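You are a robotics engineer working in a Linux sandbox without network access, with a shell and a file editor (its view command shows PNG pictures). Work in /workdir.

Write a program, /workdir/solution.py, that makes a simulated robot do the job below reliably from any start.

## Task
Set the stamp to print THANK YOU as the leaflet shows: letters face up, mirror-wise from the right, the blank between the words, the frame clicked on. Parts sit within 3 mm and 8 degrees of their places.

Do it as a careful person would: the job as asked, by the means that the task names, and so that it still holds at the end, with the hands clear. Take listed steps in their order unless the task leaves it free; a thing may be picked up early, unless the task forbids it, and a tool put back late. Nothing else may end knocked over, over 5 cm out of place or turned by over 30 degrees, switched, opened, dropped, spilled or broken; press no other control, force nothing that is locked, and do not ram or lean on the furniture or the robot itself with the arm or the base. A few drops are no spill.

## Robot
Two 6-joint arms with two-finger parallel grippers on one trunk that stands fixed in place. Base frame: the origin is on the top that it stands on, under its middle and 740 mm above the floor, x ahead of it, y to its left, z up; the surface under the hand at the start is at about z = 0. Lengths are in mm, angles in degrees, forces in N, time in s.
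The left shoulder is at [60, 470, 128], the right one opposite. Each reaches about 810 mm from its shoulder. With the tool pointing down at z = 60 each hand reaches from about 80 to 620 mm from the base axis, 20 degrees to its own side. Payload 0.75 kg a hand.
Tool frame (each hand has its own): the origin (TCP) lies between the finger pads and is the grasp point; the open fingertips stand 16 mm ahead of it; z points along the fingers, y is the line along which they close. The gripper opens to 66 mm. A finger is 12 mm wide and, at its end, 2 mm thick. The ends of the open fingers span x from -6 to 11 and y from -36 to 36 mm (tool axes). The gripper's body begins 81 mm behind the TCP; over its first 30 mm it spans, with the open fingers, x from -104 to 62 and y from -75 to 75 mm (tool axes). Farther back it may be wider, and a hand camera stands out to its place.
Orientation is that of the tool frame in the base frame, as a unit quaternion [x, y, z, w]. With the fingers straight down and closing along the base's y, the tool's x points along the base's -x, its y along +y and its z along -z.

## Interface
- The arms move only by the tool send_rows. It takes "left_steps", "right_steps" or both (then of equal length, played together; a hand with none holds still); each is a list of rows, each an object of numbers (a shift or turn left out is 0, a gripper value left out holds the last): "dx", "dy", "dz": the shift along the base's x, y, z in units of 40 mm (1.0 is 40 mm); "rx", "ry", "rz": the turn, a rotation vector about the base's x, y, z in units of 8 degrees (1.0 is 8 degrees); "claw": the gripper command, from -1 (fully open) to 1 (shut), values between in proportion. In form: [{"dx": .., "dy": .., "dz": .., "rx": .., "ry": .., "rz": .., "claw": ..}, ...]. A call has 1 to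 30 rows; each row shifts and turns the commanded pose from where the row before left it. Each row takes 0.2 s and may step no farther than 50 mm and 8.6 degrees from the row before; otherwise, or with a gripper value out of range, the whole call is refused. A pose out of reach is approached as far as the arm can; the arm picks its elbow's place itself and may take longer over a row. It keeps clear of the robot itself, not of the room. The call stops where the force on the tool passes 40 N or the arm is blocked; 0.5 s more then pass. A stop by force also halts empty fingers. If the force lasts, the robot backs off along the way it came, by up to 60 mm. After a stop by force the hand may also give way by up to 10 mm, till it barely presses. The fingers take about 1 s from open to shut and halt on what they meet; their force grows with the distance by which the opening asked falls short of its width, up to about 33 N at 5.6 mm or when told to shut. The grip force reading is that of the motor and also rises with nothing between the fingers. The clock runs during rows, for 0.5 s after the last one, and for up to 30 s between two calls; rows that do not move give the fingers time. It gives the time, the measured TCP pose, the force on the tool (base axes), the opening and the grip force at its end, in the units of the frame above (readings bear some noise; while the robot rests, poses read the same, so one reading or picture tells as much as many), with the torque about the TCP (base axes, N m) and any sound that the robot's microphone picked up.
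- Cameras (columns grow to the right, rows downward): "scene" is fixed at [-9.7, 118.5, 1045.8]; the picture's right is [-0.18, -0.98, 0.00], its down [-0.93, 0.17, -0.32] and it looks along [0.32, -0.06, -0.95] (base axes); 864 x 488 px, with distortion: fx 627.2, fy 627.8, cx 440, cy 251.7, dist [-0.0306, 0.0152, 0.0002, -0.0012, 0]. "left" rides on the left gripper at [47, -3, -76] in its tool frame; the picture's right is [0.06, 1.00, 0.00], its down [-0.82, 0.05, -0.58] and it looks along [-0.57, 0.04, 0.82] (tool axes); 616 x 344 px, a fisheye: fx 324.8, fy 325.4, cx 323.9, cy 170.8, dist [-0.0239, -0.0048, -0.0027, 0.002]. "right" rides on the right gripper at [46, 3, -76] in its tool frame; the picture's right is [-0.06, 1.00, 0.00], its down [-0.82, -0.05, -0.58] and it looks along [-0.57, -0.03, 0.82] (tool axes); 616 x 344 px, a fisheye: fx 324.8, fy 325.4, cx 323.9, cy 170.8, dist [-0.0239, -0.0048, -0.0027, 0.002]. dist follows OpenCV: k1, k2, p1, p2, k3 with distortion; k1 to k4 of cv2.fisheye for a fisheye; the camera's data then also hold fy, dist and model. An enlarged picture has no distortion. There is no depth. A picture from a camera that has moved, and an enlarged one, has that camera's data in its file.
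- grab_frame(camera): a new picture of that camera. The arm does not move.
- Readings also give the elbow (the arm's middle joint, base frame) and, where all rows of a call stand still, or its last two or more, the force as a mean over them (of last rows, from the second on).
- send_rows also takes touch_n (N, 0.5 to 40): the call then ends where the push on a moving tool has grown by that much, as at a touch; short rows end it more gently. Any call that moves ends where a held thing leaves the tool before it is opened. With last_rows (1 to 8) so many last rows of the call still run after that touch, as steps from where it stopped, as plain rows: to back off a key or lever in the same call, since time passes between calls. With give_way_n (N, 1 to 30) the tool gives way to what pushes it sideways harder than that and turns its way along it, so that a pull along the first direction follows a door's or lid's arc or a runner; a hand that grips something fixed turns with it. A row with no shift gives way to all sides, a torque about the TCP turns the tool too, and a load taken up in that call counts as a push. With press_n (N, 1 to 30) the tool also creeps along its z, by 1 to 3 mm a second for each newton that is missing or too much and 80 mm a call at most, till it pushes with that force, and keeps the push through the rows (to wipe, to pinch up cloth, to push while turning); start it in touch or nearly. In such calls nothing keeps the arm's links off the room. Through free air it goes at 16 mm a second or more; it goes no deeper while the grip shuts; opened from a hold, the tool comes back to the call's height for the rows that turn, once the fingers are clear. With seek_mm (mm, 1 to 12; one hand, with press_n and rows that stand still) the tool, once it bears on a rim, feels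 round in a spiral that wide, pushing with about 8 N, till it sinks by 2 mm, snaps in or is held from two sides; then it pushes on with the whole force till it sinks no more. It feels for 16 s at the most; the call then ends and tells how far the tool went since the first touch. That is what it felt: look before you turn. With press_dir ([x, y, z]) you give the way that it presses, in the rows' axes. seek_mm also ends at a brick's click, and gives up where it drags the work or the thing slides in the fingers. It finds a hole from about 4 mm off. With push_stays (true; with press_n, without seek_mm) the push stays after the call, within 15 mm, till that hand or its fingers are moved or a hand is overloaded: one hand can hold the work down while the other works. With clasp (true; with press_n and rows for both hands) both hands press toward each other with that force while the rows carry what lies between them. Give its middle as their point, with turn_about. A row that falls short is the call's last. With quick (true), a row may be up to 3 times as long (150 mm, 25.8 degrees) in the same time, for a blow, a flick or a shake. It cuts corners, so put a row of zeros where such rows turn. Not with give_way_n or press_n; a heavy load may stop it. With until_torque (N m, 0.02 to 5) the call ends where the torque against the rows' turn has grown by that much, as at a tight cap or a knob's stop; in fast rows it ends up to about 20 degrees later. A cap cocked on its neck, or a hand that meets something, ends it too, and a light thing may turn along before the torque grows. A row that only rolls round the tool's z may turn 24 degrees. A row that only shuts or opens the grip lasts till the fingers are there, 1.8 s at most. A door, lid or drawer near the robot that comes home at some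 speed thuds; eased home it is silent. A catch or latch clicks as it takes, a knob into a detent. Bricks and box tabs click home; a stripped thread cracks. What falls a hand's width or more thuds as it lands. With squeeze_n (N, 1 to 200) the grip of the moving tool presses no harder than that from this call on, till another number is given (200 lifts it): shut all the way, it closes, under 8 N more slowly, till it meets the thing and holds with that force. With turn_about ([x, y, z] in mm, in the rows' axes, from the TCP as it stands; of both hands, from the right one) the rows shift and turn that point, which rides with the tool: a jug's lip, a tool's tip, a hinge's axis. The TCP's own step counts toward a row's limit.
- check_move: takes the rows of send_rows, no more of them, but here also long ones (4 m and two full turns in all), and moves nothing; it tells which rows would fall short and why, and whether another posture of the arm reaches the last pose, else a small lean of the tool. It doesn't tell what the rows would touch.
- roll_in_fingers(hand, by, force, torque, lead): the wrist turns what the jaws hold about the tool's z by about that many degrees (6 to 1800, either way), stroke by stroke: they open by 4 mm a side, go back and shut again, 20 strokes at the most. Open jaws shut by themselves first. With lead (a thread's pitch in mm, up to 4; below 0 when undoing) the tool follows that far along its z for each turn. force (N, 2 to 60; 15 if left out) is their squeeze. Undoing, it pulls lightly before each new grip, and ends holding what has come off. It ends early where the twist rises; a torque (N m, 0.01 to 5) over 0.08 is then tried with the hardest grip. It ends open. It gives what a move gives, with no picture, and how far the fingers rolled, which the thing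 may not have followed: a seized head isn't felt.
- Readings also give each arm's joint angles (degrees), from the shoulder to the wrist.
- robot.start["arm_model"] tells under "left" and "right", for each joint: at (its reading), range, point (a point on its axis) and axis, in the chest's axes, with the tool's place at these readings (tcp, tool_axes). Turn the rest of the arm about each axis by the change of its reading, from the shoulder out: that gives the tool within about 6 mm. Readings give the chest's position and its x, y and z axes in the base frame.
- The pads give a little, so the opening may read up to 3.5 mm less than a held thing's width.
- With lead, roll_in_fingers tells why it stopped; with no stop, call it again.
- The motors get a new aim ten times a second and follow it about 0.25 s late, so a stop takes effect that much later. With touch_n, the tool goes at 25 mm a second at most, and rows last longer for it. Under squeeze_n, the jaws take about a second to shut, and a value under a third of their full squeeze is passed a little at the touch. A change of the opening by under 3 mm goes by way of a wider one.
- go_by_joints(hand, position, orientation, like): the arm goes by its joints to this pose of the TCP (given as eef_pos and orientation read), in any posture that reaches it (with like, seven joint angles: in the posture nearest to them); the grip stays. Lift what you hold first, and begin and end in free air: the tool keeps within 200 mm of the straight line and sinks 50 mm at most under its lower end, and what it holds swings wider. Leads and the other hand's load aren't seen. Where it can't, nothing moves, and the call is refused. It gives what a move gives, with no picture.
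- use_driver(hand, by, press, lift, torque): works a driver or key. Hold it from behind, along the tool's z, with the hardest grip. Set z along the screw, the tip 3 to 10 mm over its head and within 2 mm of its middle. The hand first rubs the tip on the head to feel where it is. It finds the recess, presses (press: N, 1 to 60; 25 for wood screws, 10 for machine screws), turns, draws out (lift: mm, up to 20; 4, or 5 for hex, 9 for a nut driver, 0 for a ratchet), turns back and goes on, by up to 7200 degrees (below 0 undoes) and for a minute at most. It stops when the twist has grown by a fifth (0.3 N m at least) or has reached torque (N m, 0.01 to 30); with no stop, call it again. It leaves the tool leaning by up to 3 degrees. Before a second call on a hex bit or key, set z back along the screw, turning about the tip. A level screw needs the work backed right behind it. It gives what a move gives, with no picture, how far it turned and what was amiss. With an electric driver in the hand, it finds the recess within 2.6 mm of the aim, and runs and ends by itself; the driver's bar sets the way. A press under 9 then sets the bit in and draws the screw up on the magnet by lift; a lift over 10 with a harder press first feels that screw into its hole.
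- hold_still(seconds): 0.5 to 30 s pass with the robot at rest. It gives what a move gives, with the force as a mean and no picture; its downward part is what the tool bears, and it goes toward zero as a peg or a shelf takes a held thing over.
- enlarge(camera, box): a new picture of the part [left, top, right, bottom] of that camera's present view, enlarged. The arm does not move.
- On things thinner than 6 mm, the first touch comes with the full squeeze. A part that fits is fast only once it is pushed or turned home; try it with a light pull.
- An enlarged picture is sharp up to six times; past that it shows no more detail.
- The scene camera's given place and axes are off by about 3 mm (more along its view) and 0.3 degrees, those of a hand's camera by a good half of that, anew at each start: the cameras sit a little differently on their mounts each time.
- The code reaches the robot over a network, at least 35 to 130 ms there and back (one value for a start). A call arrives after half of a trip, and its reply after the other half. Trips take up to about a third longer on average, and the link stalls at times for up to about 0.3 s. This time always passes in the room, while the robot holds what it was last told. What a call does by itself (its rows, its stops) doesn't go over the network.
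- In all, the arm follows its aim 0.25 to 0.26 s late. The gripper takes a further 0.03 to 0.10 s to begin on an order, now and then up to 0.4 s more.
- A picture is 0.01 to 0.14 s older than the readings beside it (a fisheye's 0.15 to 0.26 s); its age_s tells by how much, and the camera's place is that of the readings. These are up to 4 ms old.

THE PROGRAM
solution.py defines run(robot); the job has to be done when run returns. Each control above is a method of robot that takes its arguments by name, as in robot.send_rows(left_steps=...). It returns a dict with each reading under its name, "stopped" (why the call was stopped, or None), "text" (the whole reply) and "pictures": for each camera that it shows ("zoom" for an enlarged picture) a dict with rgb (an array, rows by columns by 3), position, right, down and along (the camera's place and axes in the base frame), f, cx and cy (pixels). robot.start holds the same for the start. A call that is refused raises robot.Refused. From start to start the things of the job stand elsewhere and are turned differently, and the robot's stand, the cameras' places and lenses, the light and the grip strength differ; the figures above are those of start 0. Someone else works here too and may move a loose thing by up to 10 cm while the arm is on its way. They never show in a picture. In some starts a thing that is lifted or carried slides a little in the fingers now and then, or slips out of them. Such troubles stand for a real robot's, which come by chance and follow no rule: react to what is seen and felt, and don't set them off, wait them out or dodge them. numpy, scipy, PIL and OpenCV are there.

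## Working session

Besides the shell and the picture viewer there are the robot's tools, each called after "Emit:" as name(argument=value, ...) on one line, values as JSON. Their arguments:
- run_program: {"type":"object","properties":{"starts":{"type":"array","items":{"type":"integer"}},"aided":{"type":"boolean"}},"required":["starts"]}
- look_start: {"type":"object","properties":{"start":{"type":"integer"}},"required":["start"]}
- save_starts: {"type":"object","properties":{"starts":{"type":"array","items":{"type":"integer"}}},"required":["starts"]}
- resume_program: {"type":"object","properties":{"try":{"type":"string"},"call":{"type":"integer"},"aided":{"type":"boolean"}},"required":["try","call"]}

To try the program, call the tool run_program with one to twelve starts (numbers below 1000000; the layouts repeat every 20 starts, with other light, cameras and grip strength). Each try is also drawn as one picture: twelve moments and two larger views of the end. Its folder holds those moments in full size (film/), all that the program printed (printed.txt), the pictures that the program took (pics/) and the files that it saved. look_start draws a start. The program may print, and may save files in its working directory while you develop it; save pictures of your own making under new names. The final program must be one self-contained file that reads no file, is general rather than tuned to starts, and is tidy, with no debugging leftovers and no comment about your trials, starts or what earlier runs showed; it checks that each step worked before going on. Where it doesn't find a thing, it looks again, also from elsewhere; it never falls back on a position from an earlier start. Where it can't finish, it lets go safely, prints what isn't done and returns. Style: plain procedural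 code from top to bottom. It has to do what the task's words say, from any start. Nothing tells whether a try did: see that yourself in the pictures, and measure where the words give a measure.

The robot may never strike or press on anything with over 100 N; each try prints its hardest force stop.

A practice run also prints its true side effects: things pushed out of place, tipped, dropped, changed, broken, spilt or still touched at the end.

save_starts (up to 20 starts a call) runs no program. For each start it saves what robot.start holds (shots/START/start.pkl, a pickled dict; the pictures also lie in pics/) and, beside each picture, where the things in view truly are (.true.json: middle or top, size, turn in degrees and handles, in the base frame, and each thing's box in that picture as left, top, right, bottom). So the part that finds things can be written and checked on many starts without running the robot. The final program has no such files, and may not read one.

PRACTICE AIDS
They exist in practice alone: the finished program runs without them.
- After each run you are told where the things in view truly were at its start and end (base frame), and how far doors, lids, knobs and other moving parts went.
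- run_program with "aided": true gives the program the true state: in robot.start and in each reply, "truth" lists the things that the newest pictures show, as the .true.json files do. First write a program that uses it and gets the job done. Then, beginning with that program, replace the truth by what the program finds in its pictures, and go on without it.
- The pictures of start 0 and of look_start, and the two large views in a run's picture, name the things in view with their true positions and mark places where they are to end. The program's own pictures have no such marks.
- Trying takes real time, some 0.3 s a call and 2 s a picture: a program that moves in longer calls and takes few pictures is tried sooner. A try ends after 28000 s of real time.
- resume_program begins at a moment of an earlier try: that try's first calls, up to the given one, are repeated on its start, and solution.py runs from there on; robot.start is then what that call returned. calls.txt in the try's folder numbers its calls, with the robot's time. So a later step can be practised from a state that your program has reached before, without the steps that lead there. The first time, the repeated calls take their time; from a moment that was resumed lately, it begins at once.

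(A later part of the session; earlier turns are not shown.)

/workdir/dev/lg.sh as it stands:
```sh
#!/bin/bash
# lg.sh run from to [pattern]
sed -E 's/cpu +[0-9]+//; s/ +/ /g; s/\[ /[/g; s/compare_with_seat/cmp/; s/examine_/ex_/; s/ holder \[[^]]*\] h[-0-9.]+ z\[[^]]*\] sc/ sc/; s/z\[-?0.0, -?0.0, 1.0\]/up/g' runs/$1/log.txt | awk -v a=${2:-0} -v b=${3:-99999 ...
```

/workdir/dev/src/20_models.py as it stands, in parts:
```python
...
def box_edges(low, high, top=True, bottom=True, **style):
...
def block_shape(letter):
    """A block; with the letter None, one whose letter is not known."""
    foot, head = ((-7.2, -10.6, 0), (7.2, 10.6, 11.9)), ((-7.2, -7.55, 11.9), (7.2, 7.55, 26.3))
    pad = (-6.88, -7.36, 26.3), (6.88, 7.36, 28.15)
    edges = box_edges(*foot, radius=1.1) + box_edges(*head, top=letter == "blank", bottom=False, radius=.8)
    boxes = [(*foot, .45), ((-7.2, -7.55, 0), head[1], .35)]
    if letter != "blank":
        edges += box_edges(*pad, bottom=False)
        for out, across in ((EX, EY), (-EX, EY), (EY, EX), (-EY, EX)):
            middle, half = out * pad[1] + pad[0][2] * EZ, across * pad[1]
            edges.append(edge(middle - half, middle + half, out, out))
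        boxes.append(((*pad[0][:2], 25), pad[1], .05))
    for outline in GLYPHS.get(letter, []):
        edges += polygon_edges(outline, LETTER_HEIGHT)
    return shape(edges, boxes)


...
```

```bash
cd /workdir; python - <<'EOF'
p='dev/src/20_models.py'; s=open(p).read()
s=s.replace("((-7.2, -10.6, 0), (7.2, 10.6, 11.9)), ((-7.2, -7.55, 11.9), (7.2, 7.55, 26.3))","((-7.15, -10.6, 0), (7.15, 10.6, 11.65)), ((-7.2, -7.52, 11.65), (7.2, 7.52, 26.3))")
s=s.replace("radius=1.1) + box_edges(*head, top=letter == \"blank\", bottom=False, radius=.8)","radius=1.3) + box_edges(*head, top=letter == \"blank\", bottom=False, radius=.95)")
s=s.replace("[(*foot, .45), ((-7.2, -7.55, 0), head[1], .35)]","[(*foot, .55), ((*head[0][:2], 0), head[1], .4)]")
open(p,'w').write(s)
EOF
grep -h -E "STOPPED" runs/010_start*/log.txt | cut -c1-170; dev/lg.sh 010_start1 195 460 'grasp|plan_move|MISHAP|STOPPED|insert|set_|ex_frame|frame frame' | head -50; grep -h "held \[" runs/010_start1/log.txt | sed -E 's/.*held (\[[^]]*\]).*/\1/' | tr '\n' ' ' | cut -c1-2500
```

```text
[301  516.5s cpu  142]     STOPPED stopped in row 14 (right hand): the held thing left the tool; the commanded pose is now the measured one
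[410  733.1s cpu  213]     STOPPED stopped in row 5 (right hand): the held thing left the tool; the commanded pose is now the measured one
[157  592.5s cpu  421]     STOPPED stopped in row 3 (left hand): the force on the tool passed its limit at 44 N (the readings are from after the stop); the commanded pose
[216  783.0s cpu  543]     STOPPED stopped in row 3 (left hand): the force on the tool passed its limit at 46 N (the readings are from after the stop); the commanded pose
[258  889.5s cpu  607]     STOPPED stopped in row 3 (left hand): the force on the tool passed its limit at 43 N (the readings are from after the stop); the commanded pose
[290  990.0s cpu  667]     STOPPED stopped in row 1 (left hand): the held thing left the tool; the commanded pose is now the measured one
[415 1440.5s cpu  958]   STOPPED stopped in row 7 (right hand): the arm was blocked (upper arm on something outside); the commanded pose is now the measured one
[427 1510.2s cpu 1022]   STOPPED stopped in row 9 (right hand): the arm was blocked (upper arm on something outside); the commanded pose is now the measured one
[197 337.1s ] = ex_frame frame [377. -19.6 21.8] h90.1 z[-0.01, -0.0, 1.0] cl0.00 sc0.00 bias [0.6 -0. 0. -0.2 1.2 -1.3]
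[200 341.9s ] = grasp True open 39.0 tool [377.9 -40.6 29.4] h-90.0 z[0.01, 0.0, -1.0]
[220 366.8s ] = insert False
[220 366.8s ] set_aside 
[220 366.8s ] set_down [147.2 -138.7 6. ] h90.0 up
[225 376.5s ] = plan_move right cost 34 seat True grip [3. 0. 12.] h180.0 z[0.0, 0.0, -1.0] tool [147.2 -135.7 18. ] h-90.0 z[0.0, 0.0, -1.0] -> [182.5 36.1 42.9] h-157.5 z[-0.0, 0.17, -0.99
[227 378.3s ] = ex_frame frame [148. -137.5 5.1] h89.6 up cl0.00 sc0.00 bias [0.6 -0.1 0. -0.2 1.4 -1.2]
[230 383.1s ] = grasp True open 39.0 tool [145. -134.8 17.6] h-90.1 z[0.0, 0.0, -1.0]
[234 390.6s ] MISHAP the holder has moved
[250 396.1s ] frame frame [226.6 50.6 63. ] h21.8 z[0.01, -0.22, 0.98] cl0.00 sc0.00
[250 396.1s ] set_aside 
[250 396.1s ] set_down [147.2 -138.7 6. ] h90.0 up
[259 454.3s ] = plan_move right cost 33 seat True grip [3. 0. 12.] h180.0 z[0.0, 0.0, -1.0] tool [147.2 -135.7 18. ] h-90.0 z[0.0, 0.0, -1.0] -> [177.2 47. 56.8] h22.1 z[0.06, 0.0, -1.0]
[261 458.5s ] = ex_frame frame [147. -137.8 5.5] h90.3 up cl0.00 sc0.00 bias [0.6 -0.1 0. -0.2 1.6 -1.2]
[264 463.2s ] = grasp True open 39.0 tool [143.5 -134.4 18. ] h-89.2 z[0.0, -0.0, -1.0]
[290 496.5s ] = insert False
[290 496.5s ] set_aside 
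[290 496.5s ] set_down [147.2 -138.7 6. ] h90.0 up
[295 506.5s ] = plan_move right cost 31 seat True grip [3. 0. 12.] h180.0 z[0.0, 0.0, -1.0] tool [147.2 -135.7 18. ] h-90.0 z[0.0, 0.0, -1.0] -> [179.7 41.4 62.2] h-157.1 z[0.05, 0.05, -1.0]
[297 508.2s ] = ex_frame frame [147.6 -138.2 5.9] h90.0 up cl0.00 sc0.00 bias [0.6 -0.2 0. -0.2 1.6 -1.2]
[300 512.8s ] = grasp True open 39.0 tool [147.2 -134.3 18.5] h-90.1 z[-0.0, -0.0, -1.0]
[301 516.5s ] STOPPED stopped in row 14 (right hand): the held thing left the tool; the commanded pose is now the measured one
[301 516.5s ] MISHAP stopped in row 14 (right hand): the held thing left the tool; the commanded pose is now the measured one
[318 521.2s ] frame frame [187.8 -9.5 17.1] h14.4 z[0.02, -0.22, 0.97] cl0.00 sc0.00
[322 583.8s ] = plan_move right cost 32 seat True grip [-3. 0. 12.] h-0.0 z[0.0, 0.0, -1.0] tool [185.1 -12.9 28.7] h14.4 z[-0.02, 0.22, -0.97] -> [177.8 49. 56.6] h22.2 z[0.06, -0.0, -1.0]
[325 595.3s ] = ex_frame frame [184.9 -14.2 18.6] h14.7 z[0.03, -0.22, 0.98] cl0.00 sc0.00 bias [0.6 -0.2 0. -0.2 1.6 -1.2]
[330 604.0s ] = grasp False open 54.2 tool [181.1 -21.5 92.1] h15.3 z[-0.05, 0.17, -0.98]
[330 604.0s ] = plan_move right cost 25 seat True grip [3. 0. 9.] h180.0 z[0.0, 0.0, -1.0] tool [188.1 -15.4 27.4] h-165.3 z[-0.03, 0.22, -0.98] -> [177.9 49. 53.6] h22.2 z[0.06, -0.0, -1.0]
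[332 610.3s ] = ex_frame frame [188.2 -12.6 19.1] h14.4 z[0.03, -0.22, 0.98] cl0.00 sc0.00 bias [0.6 -0.2 0. -0.2 1.6 -1.2]
[337 619.0s ] = grasp False open 54.2 tool [190. -18.3 84.3] h-165.4 z[-0.02, 0.25, -0.97]
[337 619.0s ] = plan_move right cost 24 seat True grip [-3. 0. 9.] h-0.0 z[0.0, 0.0, -1.0] tool [185.6 -15.3 27.8] h14.4 z[-0.03, 0.22, -0.98] -> [177.9 49. 53.6] h22.2 z[0.06, -0.0, -1.0]
[339 625.1s ] = ex_frame frame [184.7 -14.3 18.4] h14.5 z[0.03, -0.22, 0.97] cl0.00 sc0.00 bias [0.6 -0.2 0. -0.2 1.6 -1.2]
[344 633.7s ] = grasp False open 54.2 tool [178.3 -23.6 79.9] h15.7 z[-0.06, 0.15, -0.99]
[344 633.7s ] = plan_move right cost 26 seat True grip [3. 0. 9.] h180.0 z[0.0, 0.0, -1.0] tool [187.9 -15.5 27.2] h-165.5 z[-0.03, 0.22, -0.97] -> [177.9 49. 53.6] h22.2 z[0.06, -0.0, -1.0]
[346 640.3s ] = ex_frame frame [188.4 -10.5 19.1] h16.3 z[0.04, -0.24, 0.97] cl0.00 sc0.00 bias [0.6 -0.2 0. -0.2 1.6 -1.2]
[351 649.0s ] = grasp False open 54.2 tool [193.8 -19.8 78.7] h-164.2 z[-0.02, 0.28, -0.96]
[351 649.0s ] = plan_move right cost 22 seat True grip [3. 0. 9.] h180.0 z[0.0, 0.0, -1.0] tool [191.6 -11.9 27.9] h-163.7 z[-0.04, 0.24, -0.97] -> [177.9 49. 53.6] h22.2 z[0.06, -0.0, -1.0]
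[353 650.4s ] = ex_frame frame [182.6 -13. 18.8] h22.0 z[0.05, -0.26, 0.96] cl0.00 sc0.00 bias [0.6 -0.2 0. -0.2 1.6 -1.2]
[356 655.8s ] = grasp True open 39.0 tool [184.6 -12.9 34.1] h-158.1 z[-0.04, 0.27, -0.96]
[380 689.4s ] = insert False
[380 689.4s ] set_aside 
[380 689.4s ] set_down [147.2 -138.7 6. ] h90.0 up
[385 699.4s ] = plan_move right cost 31 seat True grip [3. 0. 12.] h180.0 z[0.0, 0.0, -1.0] tool [147.2 -135.7 18. ] h-90.0 z[0.0, 0.0, -1.0] -> [174.5 39.5 56.4] h22.4 z[0.06, 0.01, -1.0]
[387 701.3s ] = ex_frame frame [146.1 -138.8 5.8] h89.4 z[-0.01, -0.0, 1.0] cl0.00 sc0.00 bias [0.5 -0.1 0. 0. 1.7 -1.2]
[392 710.0s ] = grasp False open 54.2 tool [142.5 -138.3 73.1] h-90.6 z[-0.01, 0.04, -1.0]
[392 710.0s ] = plan_move right cost 35 seat True grip [3. 0. 12.] h180.0 z[0.0, 0.0, -1.0] tool [146. -135.8 17.8] h-90.6 z[0.01, 0.0, -1.0] -> [180.1 41.8 56.7] h-157.6 z[0.06, 0.01, -1.0]
[394 711.8s ] = ex_frame frame [146.5 -138.8 6.1] h89.5 up cl0.00 sc0.00 bias [0.6 -0.2 0. -0.1 1.6 -1.2]
[397 716.9s ] = grasp True open 39.0 tool [144.8 -135.5 23.6] h-90.3 z[-0.0, 0.02, -1.0]
[410 733.1s ] STOPPED stopped in row 5 (right hand): the held thing left the tool; the commanded pose is now the measured one
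[410 733.1s ] MISHAP stopped in row 5 (right hand): the held thing left the tool; the commanded pose is now the measured one
[ 1.6  0.  -0.4 -0.  -0.8  0.4] [ 1.6  0.  -0.3 -0.  -0.8  0.4] [ 1.4  0.2 -0.4 -0.3 -1.2  0.5] [-3.6  0.2 -0.6 -0.2 -0.1 -0.2] [-3.6  0.2 -0.7 -0.1 -0.2 -0.1] [-3.6  0.2 -0.7 -0.2 -0.2 -0.2] [-3.   0.2 -1.1 -0.3  0.5  0.1] [ 1.8  0.1 -1.8 -0.2 -1.   0.2] [ 1.8  0.2 -2.  -0.3 -1.1  0.3] [ 1.8  0.2 -1.9 -0.4 -1.1  0.2] [ 1.8  0.3 -1.9 -0.8 -1.   0.3] [ 1.8  0.4 -1.9 -0.9 -1.   0.2] [ 2.2  0.3 -2.3 -0.6 -0.5  0.4] [-1.7  0.1 -1.8 -0.1 -0.  -0.1] [-1.7  0.2 -1.8 -0.1 -0.1 -0. ] [-1.7  0.1 -1.9 -0.1 -0.1 -0. ] [-1.1  1.2 -2.3 -2.1  0.6 -0.8] [ 2.8  0.  -0.1  0.   0.2  0.8] [ 2.8  0.  -0.3  0.   0.2  0.7] [ 3.   0.1 -0.4 -0.1  0.4  0.7] [-1.3  0.1 -0.6  0.9  0.4  0.3] [-1.2  0.1 -0.7  0.8  0.8  0.3] [-1.6  0.4  0.6 -0.1  1.3 -0. ] [-0.6 -0.   1.9  1.   1.8  0.4] [-1.2 -0.2  3.8  1.2  2.3  0.3] [-0.9 -0.3  3.   1.5  2.3  0.4] [ 1.6 -0.  -3.5  0.1  0.   0.4] [ 1.6 -0.  -3.5  0.1  0.   0.2] [ 1.5 -0.  -3.5  0.1 -0.1  0.4] [ 2.1 -0.  -3.8  0.1  0.7  0.3] [ 0.5  0.1 -0.5 -0.2 -0.3  0.3] [ 0.5  0.1 -0.5 -0.1 -0.2  0.2] [ 0.5 -0.  -0.6  0.1 -0.3  0.3] [ 0.5  0.  -0.5  0.  -0.3  0.4] [ 0.5 -0.  -0.6  0.1 -0.3  0.5] [ 1.  -0.1 -0.8  0.2  0.4  0.5] [-2.4  0.1  1.5 -0.   0.8  0.1] [-2.5  0.1  1.7  0.   0.8  0.2] [-2.5  0.1  1.6  0.1  0.8  0.3] [-2.1  0.   1.4  0.1  1.3  0.3] [ 2.3  0.1 -2.8 -0.3  0.1 -0.3] [ 2.5  0.1 -2.8 -0.4  0.  -0.3] [ 2.3  0.1 -2.9 -0.4  0.1 -0.3] [ 2.5  0.1 -2.8 -0.4  0.  -0.2] [ 2.5  0.1 -3.2 -0.3 -0.9 -0.2] [ 2.6  0.  -3.4 -0.1 -1.3 -0.1] [ 2.7  0.  -3.4  0.1 -1.3 -0.1] [ 2.7  0.  -4.   0.  -2.6 -0.1] [ 0.1 -0.  -1.9  0.2  0.   0.5] [ 1.2 -0.  -1.7  0.  -0.2  0.4] [ 1.3 -0.  -1.7 -0.3 -0.2  0.4] [ 1.3 -0.  -1.7 -0.3 -0.2  0.4] [ 1.3 -0.  -1.7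 -0.2 -0.2  0.4] [ 1.3 -0.  -1.7 -0.2 -0.2  0.4] [ 1.3 -0.  -1.7 -0.4 -0.2  0.4] [ 1.3  0.  -1.7  0.2 -1.7  0.4] [ 1.4  0.  -1.7  0.1 -1.7  0.4] [ 1.5  0.  -1.7  0.2 -1.7  0.4] [ 1.3  0.  -1.7  0.1 -1.7  0.4] [ 1.4 -0.  -1.7  0.1 -1.7  0.4] [ 0.6 -0.   4.6 -0.   0.4  0.2] [ 0.7 -0.   4.5 -0.1  0.4  0.1] [ 0.7 -0.   4.5 -0.   0.7  0.1] [ 0.6 -0.   4.5 -0.1  0.8  0.2] [ 0.6 -0.   4.5  0.   1.4  0.1] [ 0.6 -0.   4.5 -0.2  1.3  0.2] [ 0.6 -0.   4.5 -0.2  1.3  0.2] [ 0.6  0.1  3.3  2.8  3.4 -0. ] [0.5 0.1 3.4 2.8 3.5 0. ] [0.4 0.1 3.4 2.7 3.5 0. ] [1.3 0.  3.6 0.3 0.6 0.3] [1.5 0.  3.6 0.3 0.5 0.3] [1.6 0.  3.6 0.2 0.5 0.4] [1.6 0.  3.6 0.3 0.6 0.3] [1.6 0.  3.6 0.4 0.6 0.3] 
```

```bash
cd /workdir; ls; ls dev dev/src; wc -l dev/src/*; ls runs
```

```text
dev
pics
runs
shots
solution.py
start0
v
dev:
a1.py
a2.py
a3.py
a4.py
a5.py
a6.py
a7.py
a8.py
b1.py
b2.py
b3.py
b4.py
build.py
c1.py
c2.py
c3.py
c4.py
c5.py
c6.py
c7.py
c8.py
c9.py
core.py
core_v2.py
d1.py
d2.py
d3.py
d4.py
d5.py
devlib.py
dimfit.py
e1.py
exp_base.py
f1.py
f2.py
f3.py
f4.py
f5.py
g1.py
g2.py
g3.py
g4.py
g5.py
g6.py
g7.py
g8.py
g9.py
glyph.py
glyphs.pkl
h1.py
h2.py
h3.py
h4.py
jd.py
kin.py
lg.sh
lib.py
looks.pkl
looks2.pkl
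replay.py
sheet.py
src
src_v1
src_v2
trace.py
util.py
vis0.py
x1.py
x2.py
x3.py
x4.py
x5.py

dev/src:
10_base.py
20_models.py
30_vision.py
40_motion.py
45_plan.py
50_survey.py
70_job.py
   64 dev/src/10_base.py
  217 dev/src/20_models.py
  219 dev/src/30_vision.py
  274 dev/src/40_motion.py
  212 dev/src/45_plan.py
  240 dev/src/50_survey.py
  412 dev/src/70_job.py
 1638 total
002_start3
003_start4
004_start4
005_start1
005_start11
005_start14
005_start18
005_start3
005_start7
006_start5
006_start6
007_start6
008_start6
009_start0
009_start1
009_start6
010_start0
010_start1
010_start3
010_start6
011_start1
011_start3
011_start6
```

```bash
cd /workdir; cat dev/src/10_base.py dev/src/20_models.py
```

```text
"""Set the stamp to THANK YOU and click the frame on.

Lengths are in mm and angles in degrees. A pose is a 4 x 4 matrix in the base frame.
"""
from functools import cache
from itertools import product
from types import SimpleNamespace as Record

import cv2
import numpy as np
from numpy.lib.stride_tricks import sliding_window_view
from scipy.spatial.transform import Rotation

EX, EY, EZ = np.eye(3)
inv = np.linalg.inv
norm = np.linalg.norm


# ---------------------------------------------------------------- poses

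def pose(place=(0, 0, 0), axes=np.eye(3)):
    T = np.eye(4)
    T[:3, :3], T[:3, 3] = axes, place
    return T


def turn(vector):
    return cv2.Rodrigues(np.radians(np.array(vector, float)))[0]


def spin(vector):
    return pose(axes=turn(vector))


def apply(T, points):
    return np.asarray(points) @ T[:3, :3].T + T[:3, 3]


def difference(A, B):
    """The shift and the rotation vector that take pose B to pose A."""
    rotation = Rotation.from_matrix(A[:3, :3] @ B[:3, :3].T)
    return np.r_[A[:3, 3] - B[:3, 3], rotation.as_rotvec(degrees=True)]


def moved(T, step):
    return pose(T[:3, 3] + step[:3], turn(step[3:]) @ T[:3, :3])


def raised(T, height):
    return pose(height * EZ) @ T


def angle(a, b):
    return np.degrees(np.arctan2(norm(np.cross(a, b)), np.dot(a, b)))


def heading(T):
    return np.degrees(np.arctan2(T[1, 0], T[0, 0]))


def corners(low, high):
    return np.array(list(product(*zip(low, high))), float)


# ---------------------------------------------------------------- shapes of the parts
# A block's origin is the middle of its foot's underside; its y is the letter's "up".
# The holder's origin is the middle of the pocket row on its top; the label lies toward -y.
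# The origins of the frame and of the board are the middles of their tops.
# The leaflet's origin is the middle of its page's lower edge; its y runs up the page.

WORD = ["T", "H", "A", "N", "K", "blank", "Y", "O", "U"]
SPARES = {"S", "L", "E"}
SYMMETRIC = {"N", "O", "blank", "frame", None}
PITCH = 18.8
POCKET_DEPTH = 12.0
HOLDER_HEIGHT = 26.0
BOARD_HEIGHT = 9.0
LETTER_HEIGHT = 29.3
FRAME_THICKNESS = 6.0
PIN_X, PIN_HEIGHT = 95.2, 6.0
BATTEN_HEIGHT = 8.0
BLOCK_MIDDLE = np.array([0, 0, 14.0])
BLOCK_CORNERS = np.vstack([corners((-7.2, -10.4, 0), (7.2, 10.4, 11.6)), corners((-6.9, -7.4, 26), (6.9, 7.4, 28.1)),
                           corners((-4, -5, 29), (4, 5, LETTER_HEIGHT))])
RESTING_TILTS = 0 * EX, 90 * EY, -90 * EY, 101 * EX, -101 * EX, 180 * EX
FRAME_CORNERS = corners((-104, -20, -FRAME_THICKNESS), (104, 20, 0))
FRAME_SEAT = pose((0, 0, FRAME_THICKNESS))
BOARD_BOX = (-310, -120, -BOARD_HEIGHT), (310, 120, 0)


def mirrored(half):
    return half + [(-x, y) for x, y in half[::-1] if x]


def oval(a, b, y=0, start=0, stop=360, count=16):
    t = np.radians(np.linspace(start, stop, count, endpoint=stop - start != 360))
    c, s = np.cos(t), np.sin(t)
    return list(zip(a * np.sign(c) * abs(c) ** .9, y + b * np.sign(s) * abs(s) ** .9))


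# Outlines of the mirrored type, as seen from above.
GLYPHS = {
    "T": [mirrored([(4.16, 5.58), (4.16, 3.79), (1.01, 3.79), (1.01, -5.58)])],
    "H": [mirrored([(2.16, 1.2), (2.16, 5.58), (4.19, 5.58), (4.19, -5.58), (2.16, -5.58), (2.16, -.77)])],
    "A": [mirrored([(1.23, 5.58), (4.79, -5.58), (2.77, -5.58), (1.9, -2.73)]),
          [(0, 3.93), (1.39, -.95), (-1.39, -.95)]],
    "N": [[(4.18, 5.58), (1.8, 5.58), (-2.41, -2.96), (-2.41, 5.58), (-4.18, 5.58), (-4.18, -5.58),
           (-1.8, -5.58), (2.41, 2.96), (2.41, -5.58), (4.18, -5.58)]],
    "K": [[(4.57, 5.58), (2.52, 5.58), (2.52, .56), (-1.9, 5.58), (-4.26, 5.58), (-.05, .87),
           (-4.57, -5.58), (-2.21, -5.58), (1.34, -.43), (2.52, -1.48), (2.52, -5.58), (4.57, -5.58)]],
    "Y": [mirrored([(0, .87), (2.34, 5.58), (4.5, 5.58), (1.03, -1.02), (1.03, -5.58)])],
    "O": [oval(4.95, 5.61, count=20), oval(2.84, 3.79)],
    "U": [[(-4.26, 5.58)] + oval(4.28, 4.39, -1.22, 180, 360, 9) + [(4.26, 5.58), (2.23, 5.58)]
          + oval(2.23, 2.55, -1.17, 360, 180, 7) + [(-2.23, 5.58)]],
    "S": [[(-4.01, 2.96), (-2.98, 4.79), (-1.54, 5.46), (0, 5.61), (1.75, 5.36), (3.18, 4.39), (3.85, 2.65), (3.29, .92),
           (1.85, -.2), (-1.34, -1.17), (-2.26, -2.14), (-1.85, -3.37), (0, -3.83), (1.64, -3.42), (2.36, -2.24),
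           (4.26, -2.55), (3.29, -4.49), (1.85, -5.36), (0, -5.61), (-2.05, -5.3), (-3.59, -4.18), (-4.28, -2.35),
           (-3.7, -.51), (-2.05, .61), (1.03, 1.48), (1.85, 2.55), (1.44, 3.57), (0, 3.98), (-1.44, 3.62), (-2.11, 2.65)]],
    "L": [[(3.62, 5.58), (1.54, 5.58), (1.54, -3.75), (-3.62, -3.75), (-3.62, -5.58), (3.62, -5.58)]],
    "E": [[(4.06, 5.58), (-3.7, 5.58), (-3.7, 3.77), (1.95, 3.77), (1.95, .97), (-3.29, .97), (-3.29, -.84),
           (1.95, -.84), (1.95, -3.75), (-4.06, -3.75), (-4.06, -5.58), (4.06, -5.58)]],
}


def edge(a, b, face1=EZ, face2=EZ, radius=0, spacing=1.5, weight=1):
    """Points along an edge. Columns: place, direction, the two face normals, radius, weight."""
    a, b = np.array(a, float), np.array(b, float)
    length = norm(b - a)
    along = (b - a) / length
    trim = min(radius + .4, length / 4)
    count = max(1, round((length - 2 * trim) / spacing))
    steps = trim + (length - 2 * trim) * (np.arange(count) + .5) / count
    points = a + steps[:, None] * along - radius * (face1 + face2)
    rest = np.r_[along, face1, face2, radius, weight * min(1, length / spacing)]
    return np.hstack([points, np.tile(rest, (count, 1))])


def polygon_edges(points, z, **style):
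    return [edge((*a, z), (*b, z), **style) for a, b in zip(points, points[1:] + points[:1])]


def rectangle_edges(x0, x1, y0, y1, z, **style):
    return polygon_edges([(x0, y0), (x1, y0), (x1, y1), (x0, y1)], z, **style)


def box_edges(low, high, top=True, bottom=True, **style):
    ends, edges = np.array([low, high], float), []
    for k, si, sj in product(range(3), (0, 1), (0, 1)):
        i, j = (k + 1) % 3, (k + 2) % 3
        a, b = ends.copy()
        a[[i, j]] = b[[i, j]] = ends[si, i], ends[sj, j]
        if k == 2 or (top if a[2] == high[2] else bottom):
            edges.append(edge(a, b, np.eye(3)[i] * (2 * si - 1), np.eye(3)[j] * (2 * sj - 1), **style))
    return edges


def shape(edges, boxes=(), border=None):
    """A part: its edges, the boxes that it fills, and for a large one pairs of points across its border."""
    return Record(edges=np.vstack(edges), border=border,
                  boxes=[(np.add(low, shrink), np.subtract(high, shrink)) for low, high, shrink in boxes])


def border(half, band, tone, middle=(0, 0)):
    """Points just inside and outside a rectangle, and the mix of red, green and blue that is higher inside."""
    ring = np.vstack(rectangle_edges(-1, 1, -1, 1, 0, spacing=.08))[:, :3]
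    inside, outside = (ring * [*np.add(half, offset), 0] + [*middle, 0] for offset in (-band, 2 * band))
    return Record(inside=inside, outside=outside, tone=tone, least=0)


def holder_ends():
    """Where the holder's teal gives way to the label, to a pin or to the ground: all that its pockets don't repeat."""
    pairs = [((65, y, -19), (58, y, -17.6)) for y in range(-38, -25, 2)]
    pairs += [((100, y, 0), (113, y, z)) for y, z in product((-15, -8, 8, 15), (0, -HOLDER_HEIGHT))]
    pairs += [((100, y, -19), (114, y, -HOLDER_HEIGHT)) for y in (-37, -31)]
    pairs += [((PIN_X + x, y, 0), (PIN_X + x / 5, y / 12, PIN_HEIGHT)) for x, y in product((-4, 4), (-9, 9))]
    inside, outside = np.vstack([pairs, np.multiply(pairs, (-1, 1, 1))]).transpose(1, 0, 2)
    return Record(inside=inside, outside=outside, tone=(-2, 1, 1), least=.45)


@cache
def block_shape(letter):
    """A block; with the letter None, one whose letter is not known."""
    foot, head = ((-7.15, -10.6, 0), (7.15, 10.6, 11.65)), ((-7.2, -7.52, 11.65), (7.2, 7.52, 26.3))
    pad = (-6.88, -7.36, 26.3), (6.88, 7.36, 28.15)
    edges = box_edges(*foot, radius=1.3) + box_edges(*head, top=letter == "blank", bottom=False, radius=.95)
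    boxes = [(*foot, .55), ((*head[0][:2], 0), head[1], .4)]
    if letter != "blank":
        edges += box_edges(*pad, bottom=False)
        for out, across in ((EX, EY), (-EX, EY), (EY, EX), (-EY, EX)):
            middle, half = out * pad[1] + pad[0][2] * EZ, across * pad[1]
            edges.append(edge(middle - half, middle + half, out, out))
        boxes.append(((*pad[0][:2], 25), pad[1], .05))
    for outline in GLYPHS.get(letter, []):
        edges += polygon_edges(outline, LETTER_HEIGHT)
    return shape(edges, boxes)


def seat(index):
    """The pose, in the holder, of the word's letter with this index: the first is on the right."""
    return pose(((4 - index) * PITCH, 0, -POCKET_DEPTH))


@cache
def holder_shape(seated=()):
    """The holder, with the word's letters that have these indices."""
    body, plate = ((-104, -20, -17.6), (104, 20, 0)), ((-108.4, -42.1, -HOLDER_HEIGHT), (108.4, 26, -19))
    edges = box_edges(*body, bottom=False, spacing=4) + box_edges(*plate, radius=2, spacing=6, weight=.4)
    edges += rectangle_edges(-60.1, 60.1, -39.5, -22.4, -17.6, spacing=3)
    boxes = [(*body, .1), (*plate, .7)]
    for x in PITCH * np.arange(-4, 5):
        edges += rectangle_edges(x - 7.92, x + 7.92, -11.49, 11.49, 0, spacing=3)
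    for index in seated:
        block, place = block_shape(WORD[index]), seat(index)[:3, 3]
        tops = block.edges[block.edges[:, 2] > (25 if WORD[index] == "blank" else 28)]
        edges.append(tops * np.r_[np.ones(13), .4] + np.r_[place, np.zeros(11)])
        boxes += [(low + place, high + place, 0) for low, high in block.boxes]
    return shape(edges, boxes, holder_ends())


@cache
def frame_shape():
    edges = box_edges((-104, -20, -FRAME_THICKNESS), (104, 20, 0), spacing=4)
    edges += rectangle_edges(-83.5, 83.5, -8.5, 8.5, 0, spacing=4)
    boxes = []
    for s in (1, -1):
        edges += rectangle_edges(-82.2, 82.2, 14.5 * s - 1, 14.5 * s + 1, 0, spacing=6)
        edges += polygon_edges([(PIN_X * s + x, y) for x, y in oval(3.55, 3.55, count=12)], 0)
        boxes.append(((-104, 14.25 * s - 5.75, -FRAME_THICKNESS), (104, 14.25 * s + 5.75, 0), .1))
        boxes.append(((93.75 * s - 10.25, -20, -FRAME_THICKNESS), (93.75 * s + 10.25, 20, 0), .1))
    return shape(edges, boxes, border((104, 20), 3, (0, 0, 1)))


@cache
def board_shape():
    edges = []
    for s, z in product((1, -1), (0, -BOARD_HEIGHT)):
        edges += [edge((-310, 120 * s, z), (310, 120 * s, z), EY * s, EY * s if z else EZ, spacing=10),
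                  edge((310 * s, -120, z), (310 * s, 120, z), EX * s, EX * s if z else EZ, spacing=4)]
    battens = [((x - 5, y - 29, 0), (x + 5, y + 29, BATTEN_HEIGHT), 0) for x, y in product((-59, 59), (-45, 45))]
    return shape(edges, battens, border(BOARD_BOX[1][:2], 10, (-1, 0, 1)))


@cache
def leaflet_shape():
    edges = rectangle_edges(-210, 210, 0, 305, 0, spacing=6) + rectangle_edges(55, 196, 53, 97, 0, spacing=6)
    rules = (-201, 142, 201, 142), (-100, 8, -100, 274), (51, 8, 51, 142), (0, 142, 0, 274), (100, 142, 100, 274)
    edges += [edge((x0, y0, 0), (x1, y1, 0), spacing=12) for x0, y0, x1, y1 in rules]
    return shape(edges, [((-210, 0, -4), (210, 305, 0), .5)], border((210, 152), 4, (0, 0, 1), (0, 152)))


def shape_of(thing):
    return frame_shape() if thing.name == "frame" else block_shape(thing.name)


def corners_of(thing):
    return FRAME_CORNERS if thing.name == "frame" else BLOCK_CORNERS


@cache
def hand_points(opening):
    """Points of the hand in the tool's frame, each with the gap that it has to keep."""
    points = [(3 + across * (5 + .22 * back), side * (opening / 2 + out * (2 + .24 * back + .003 * back ** 2)),
               16 - back, .07 * back)
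              for back, across, side, out in product((0, 4, 8, 13, 19, 26, 34, 43, 53, 64), (-1, 0, 1), (1, -1), (0, 1))]
    rail, wrist_body = ((-22, -76, -100), (28, 76, -77)), ((-34, -34, -230), (34, 34, -100))
    camera, housing = ((30, -16, -100), (58, 16, -77)), ((-108, -26, -140), (-34, 26, -100))
    for low, high in (rail, wrist_body, camera, housing):
        axes = [np.linspace(a, b, (b - a) // 18 + 2) for a, b in zip(low, high)]
        points += [(*point, 7) for point in product(*axes)]
    return np.array(points)


def fingers_shape(opening):
    """The fingers' outline as the hand camera sees it, in the tool's frame."""
    edges = []
    for s in (1, -1):
        inner, outer = s * opening / 2, s * (opening / 2 + 2)
        edges += [edge((-1.8, inner, 16), (-8.4, inner + .3 * s, -20), -EZ, -EZ),
                  edge((8.05, outer, 16), (17.15, outer + 8.75 * s, -20), EX, EX),
                  edge((-1.8, inner, 16), (8.05, inner, 16), -EZ, -EZ, spacing=.5)]
    return shape(edges)
```

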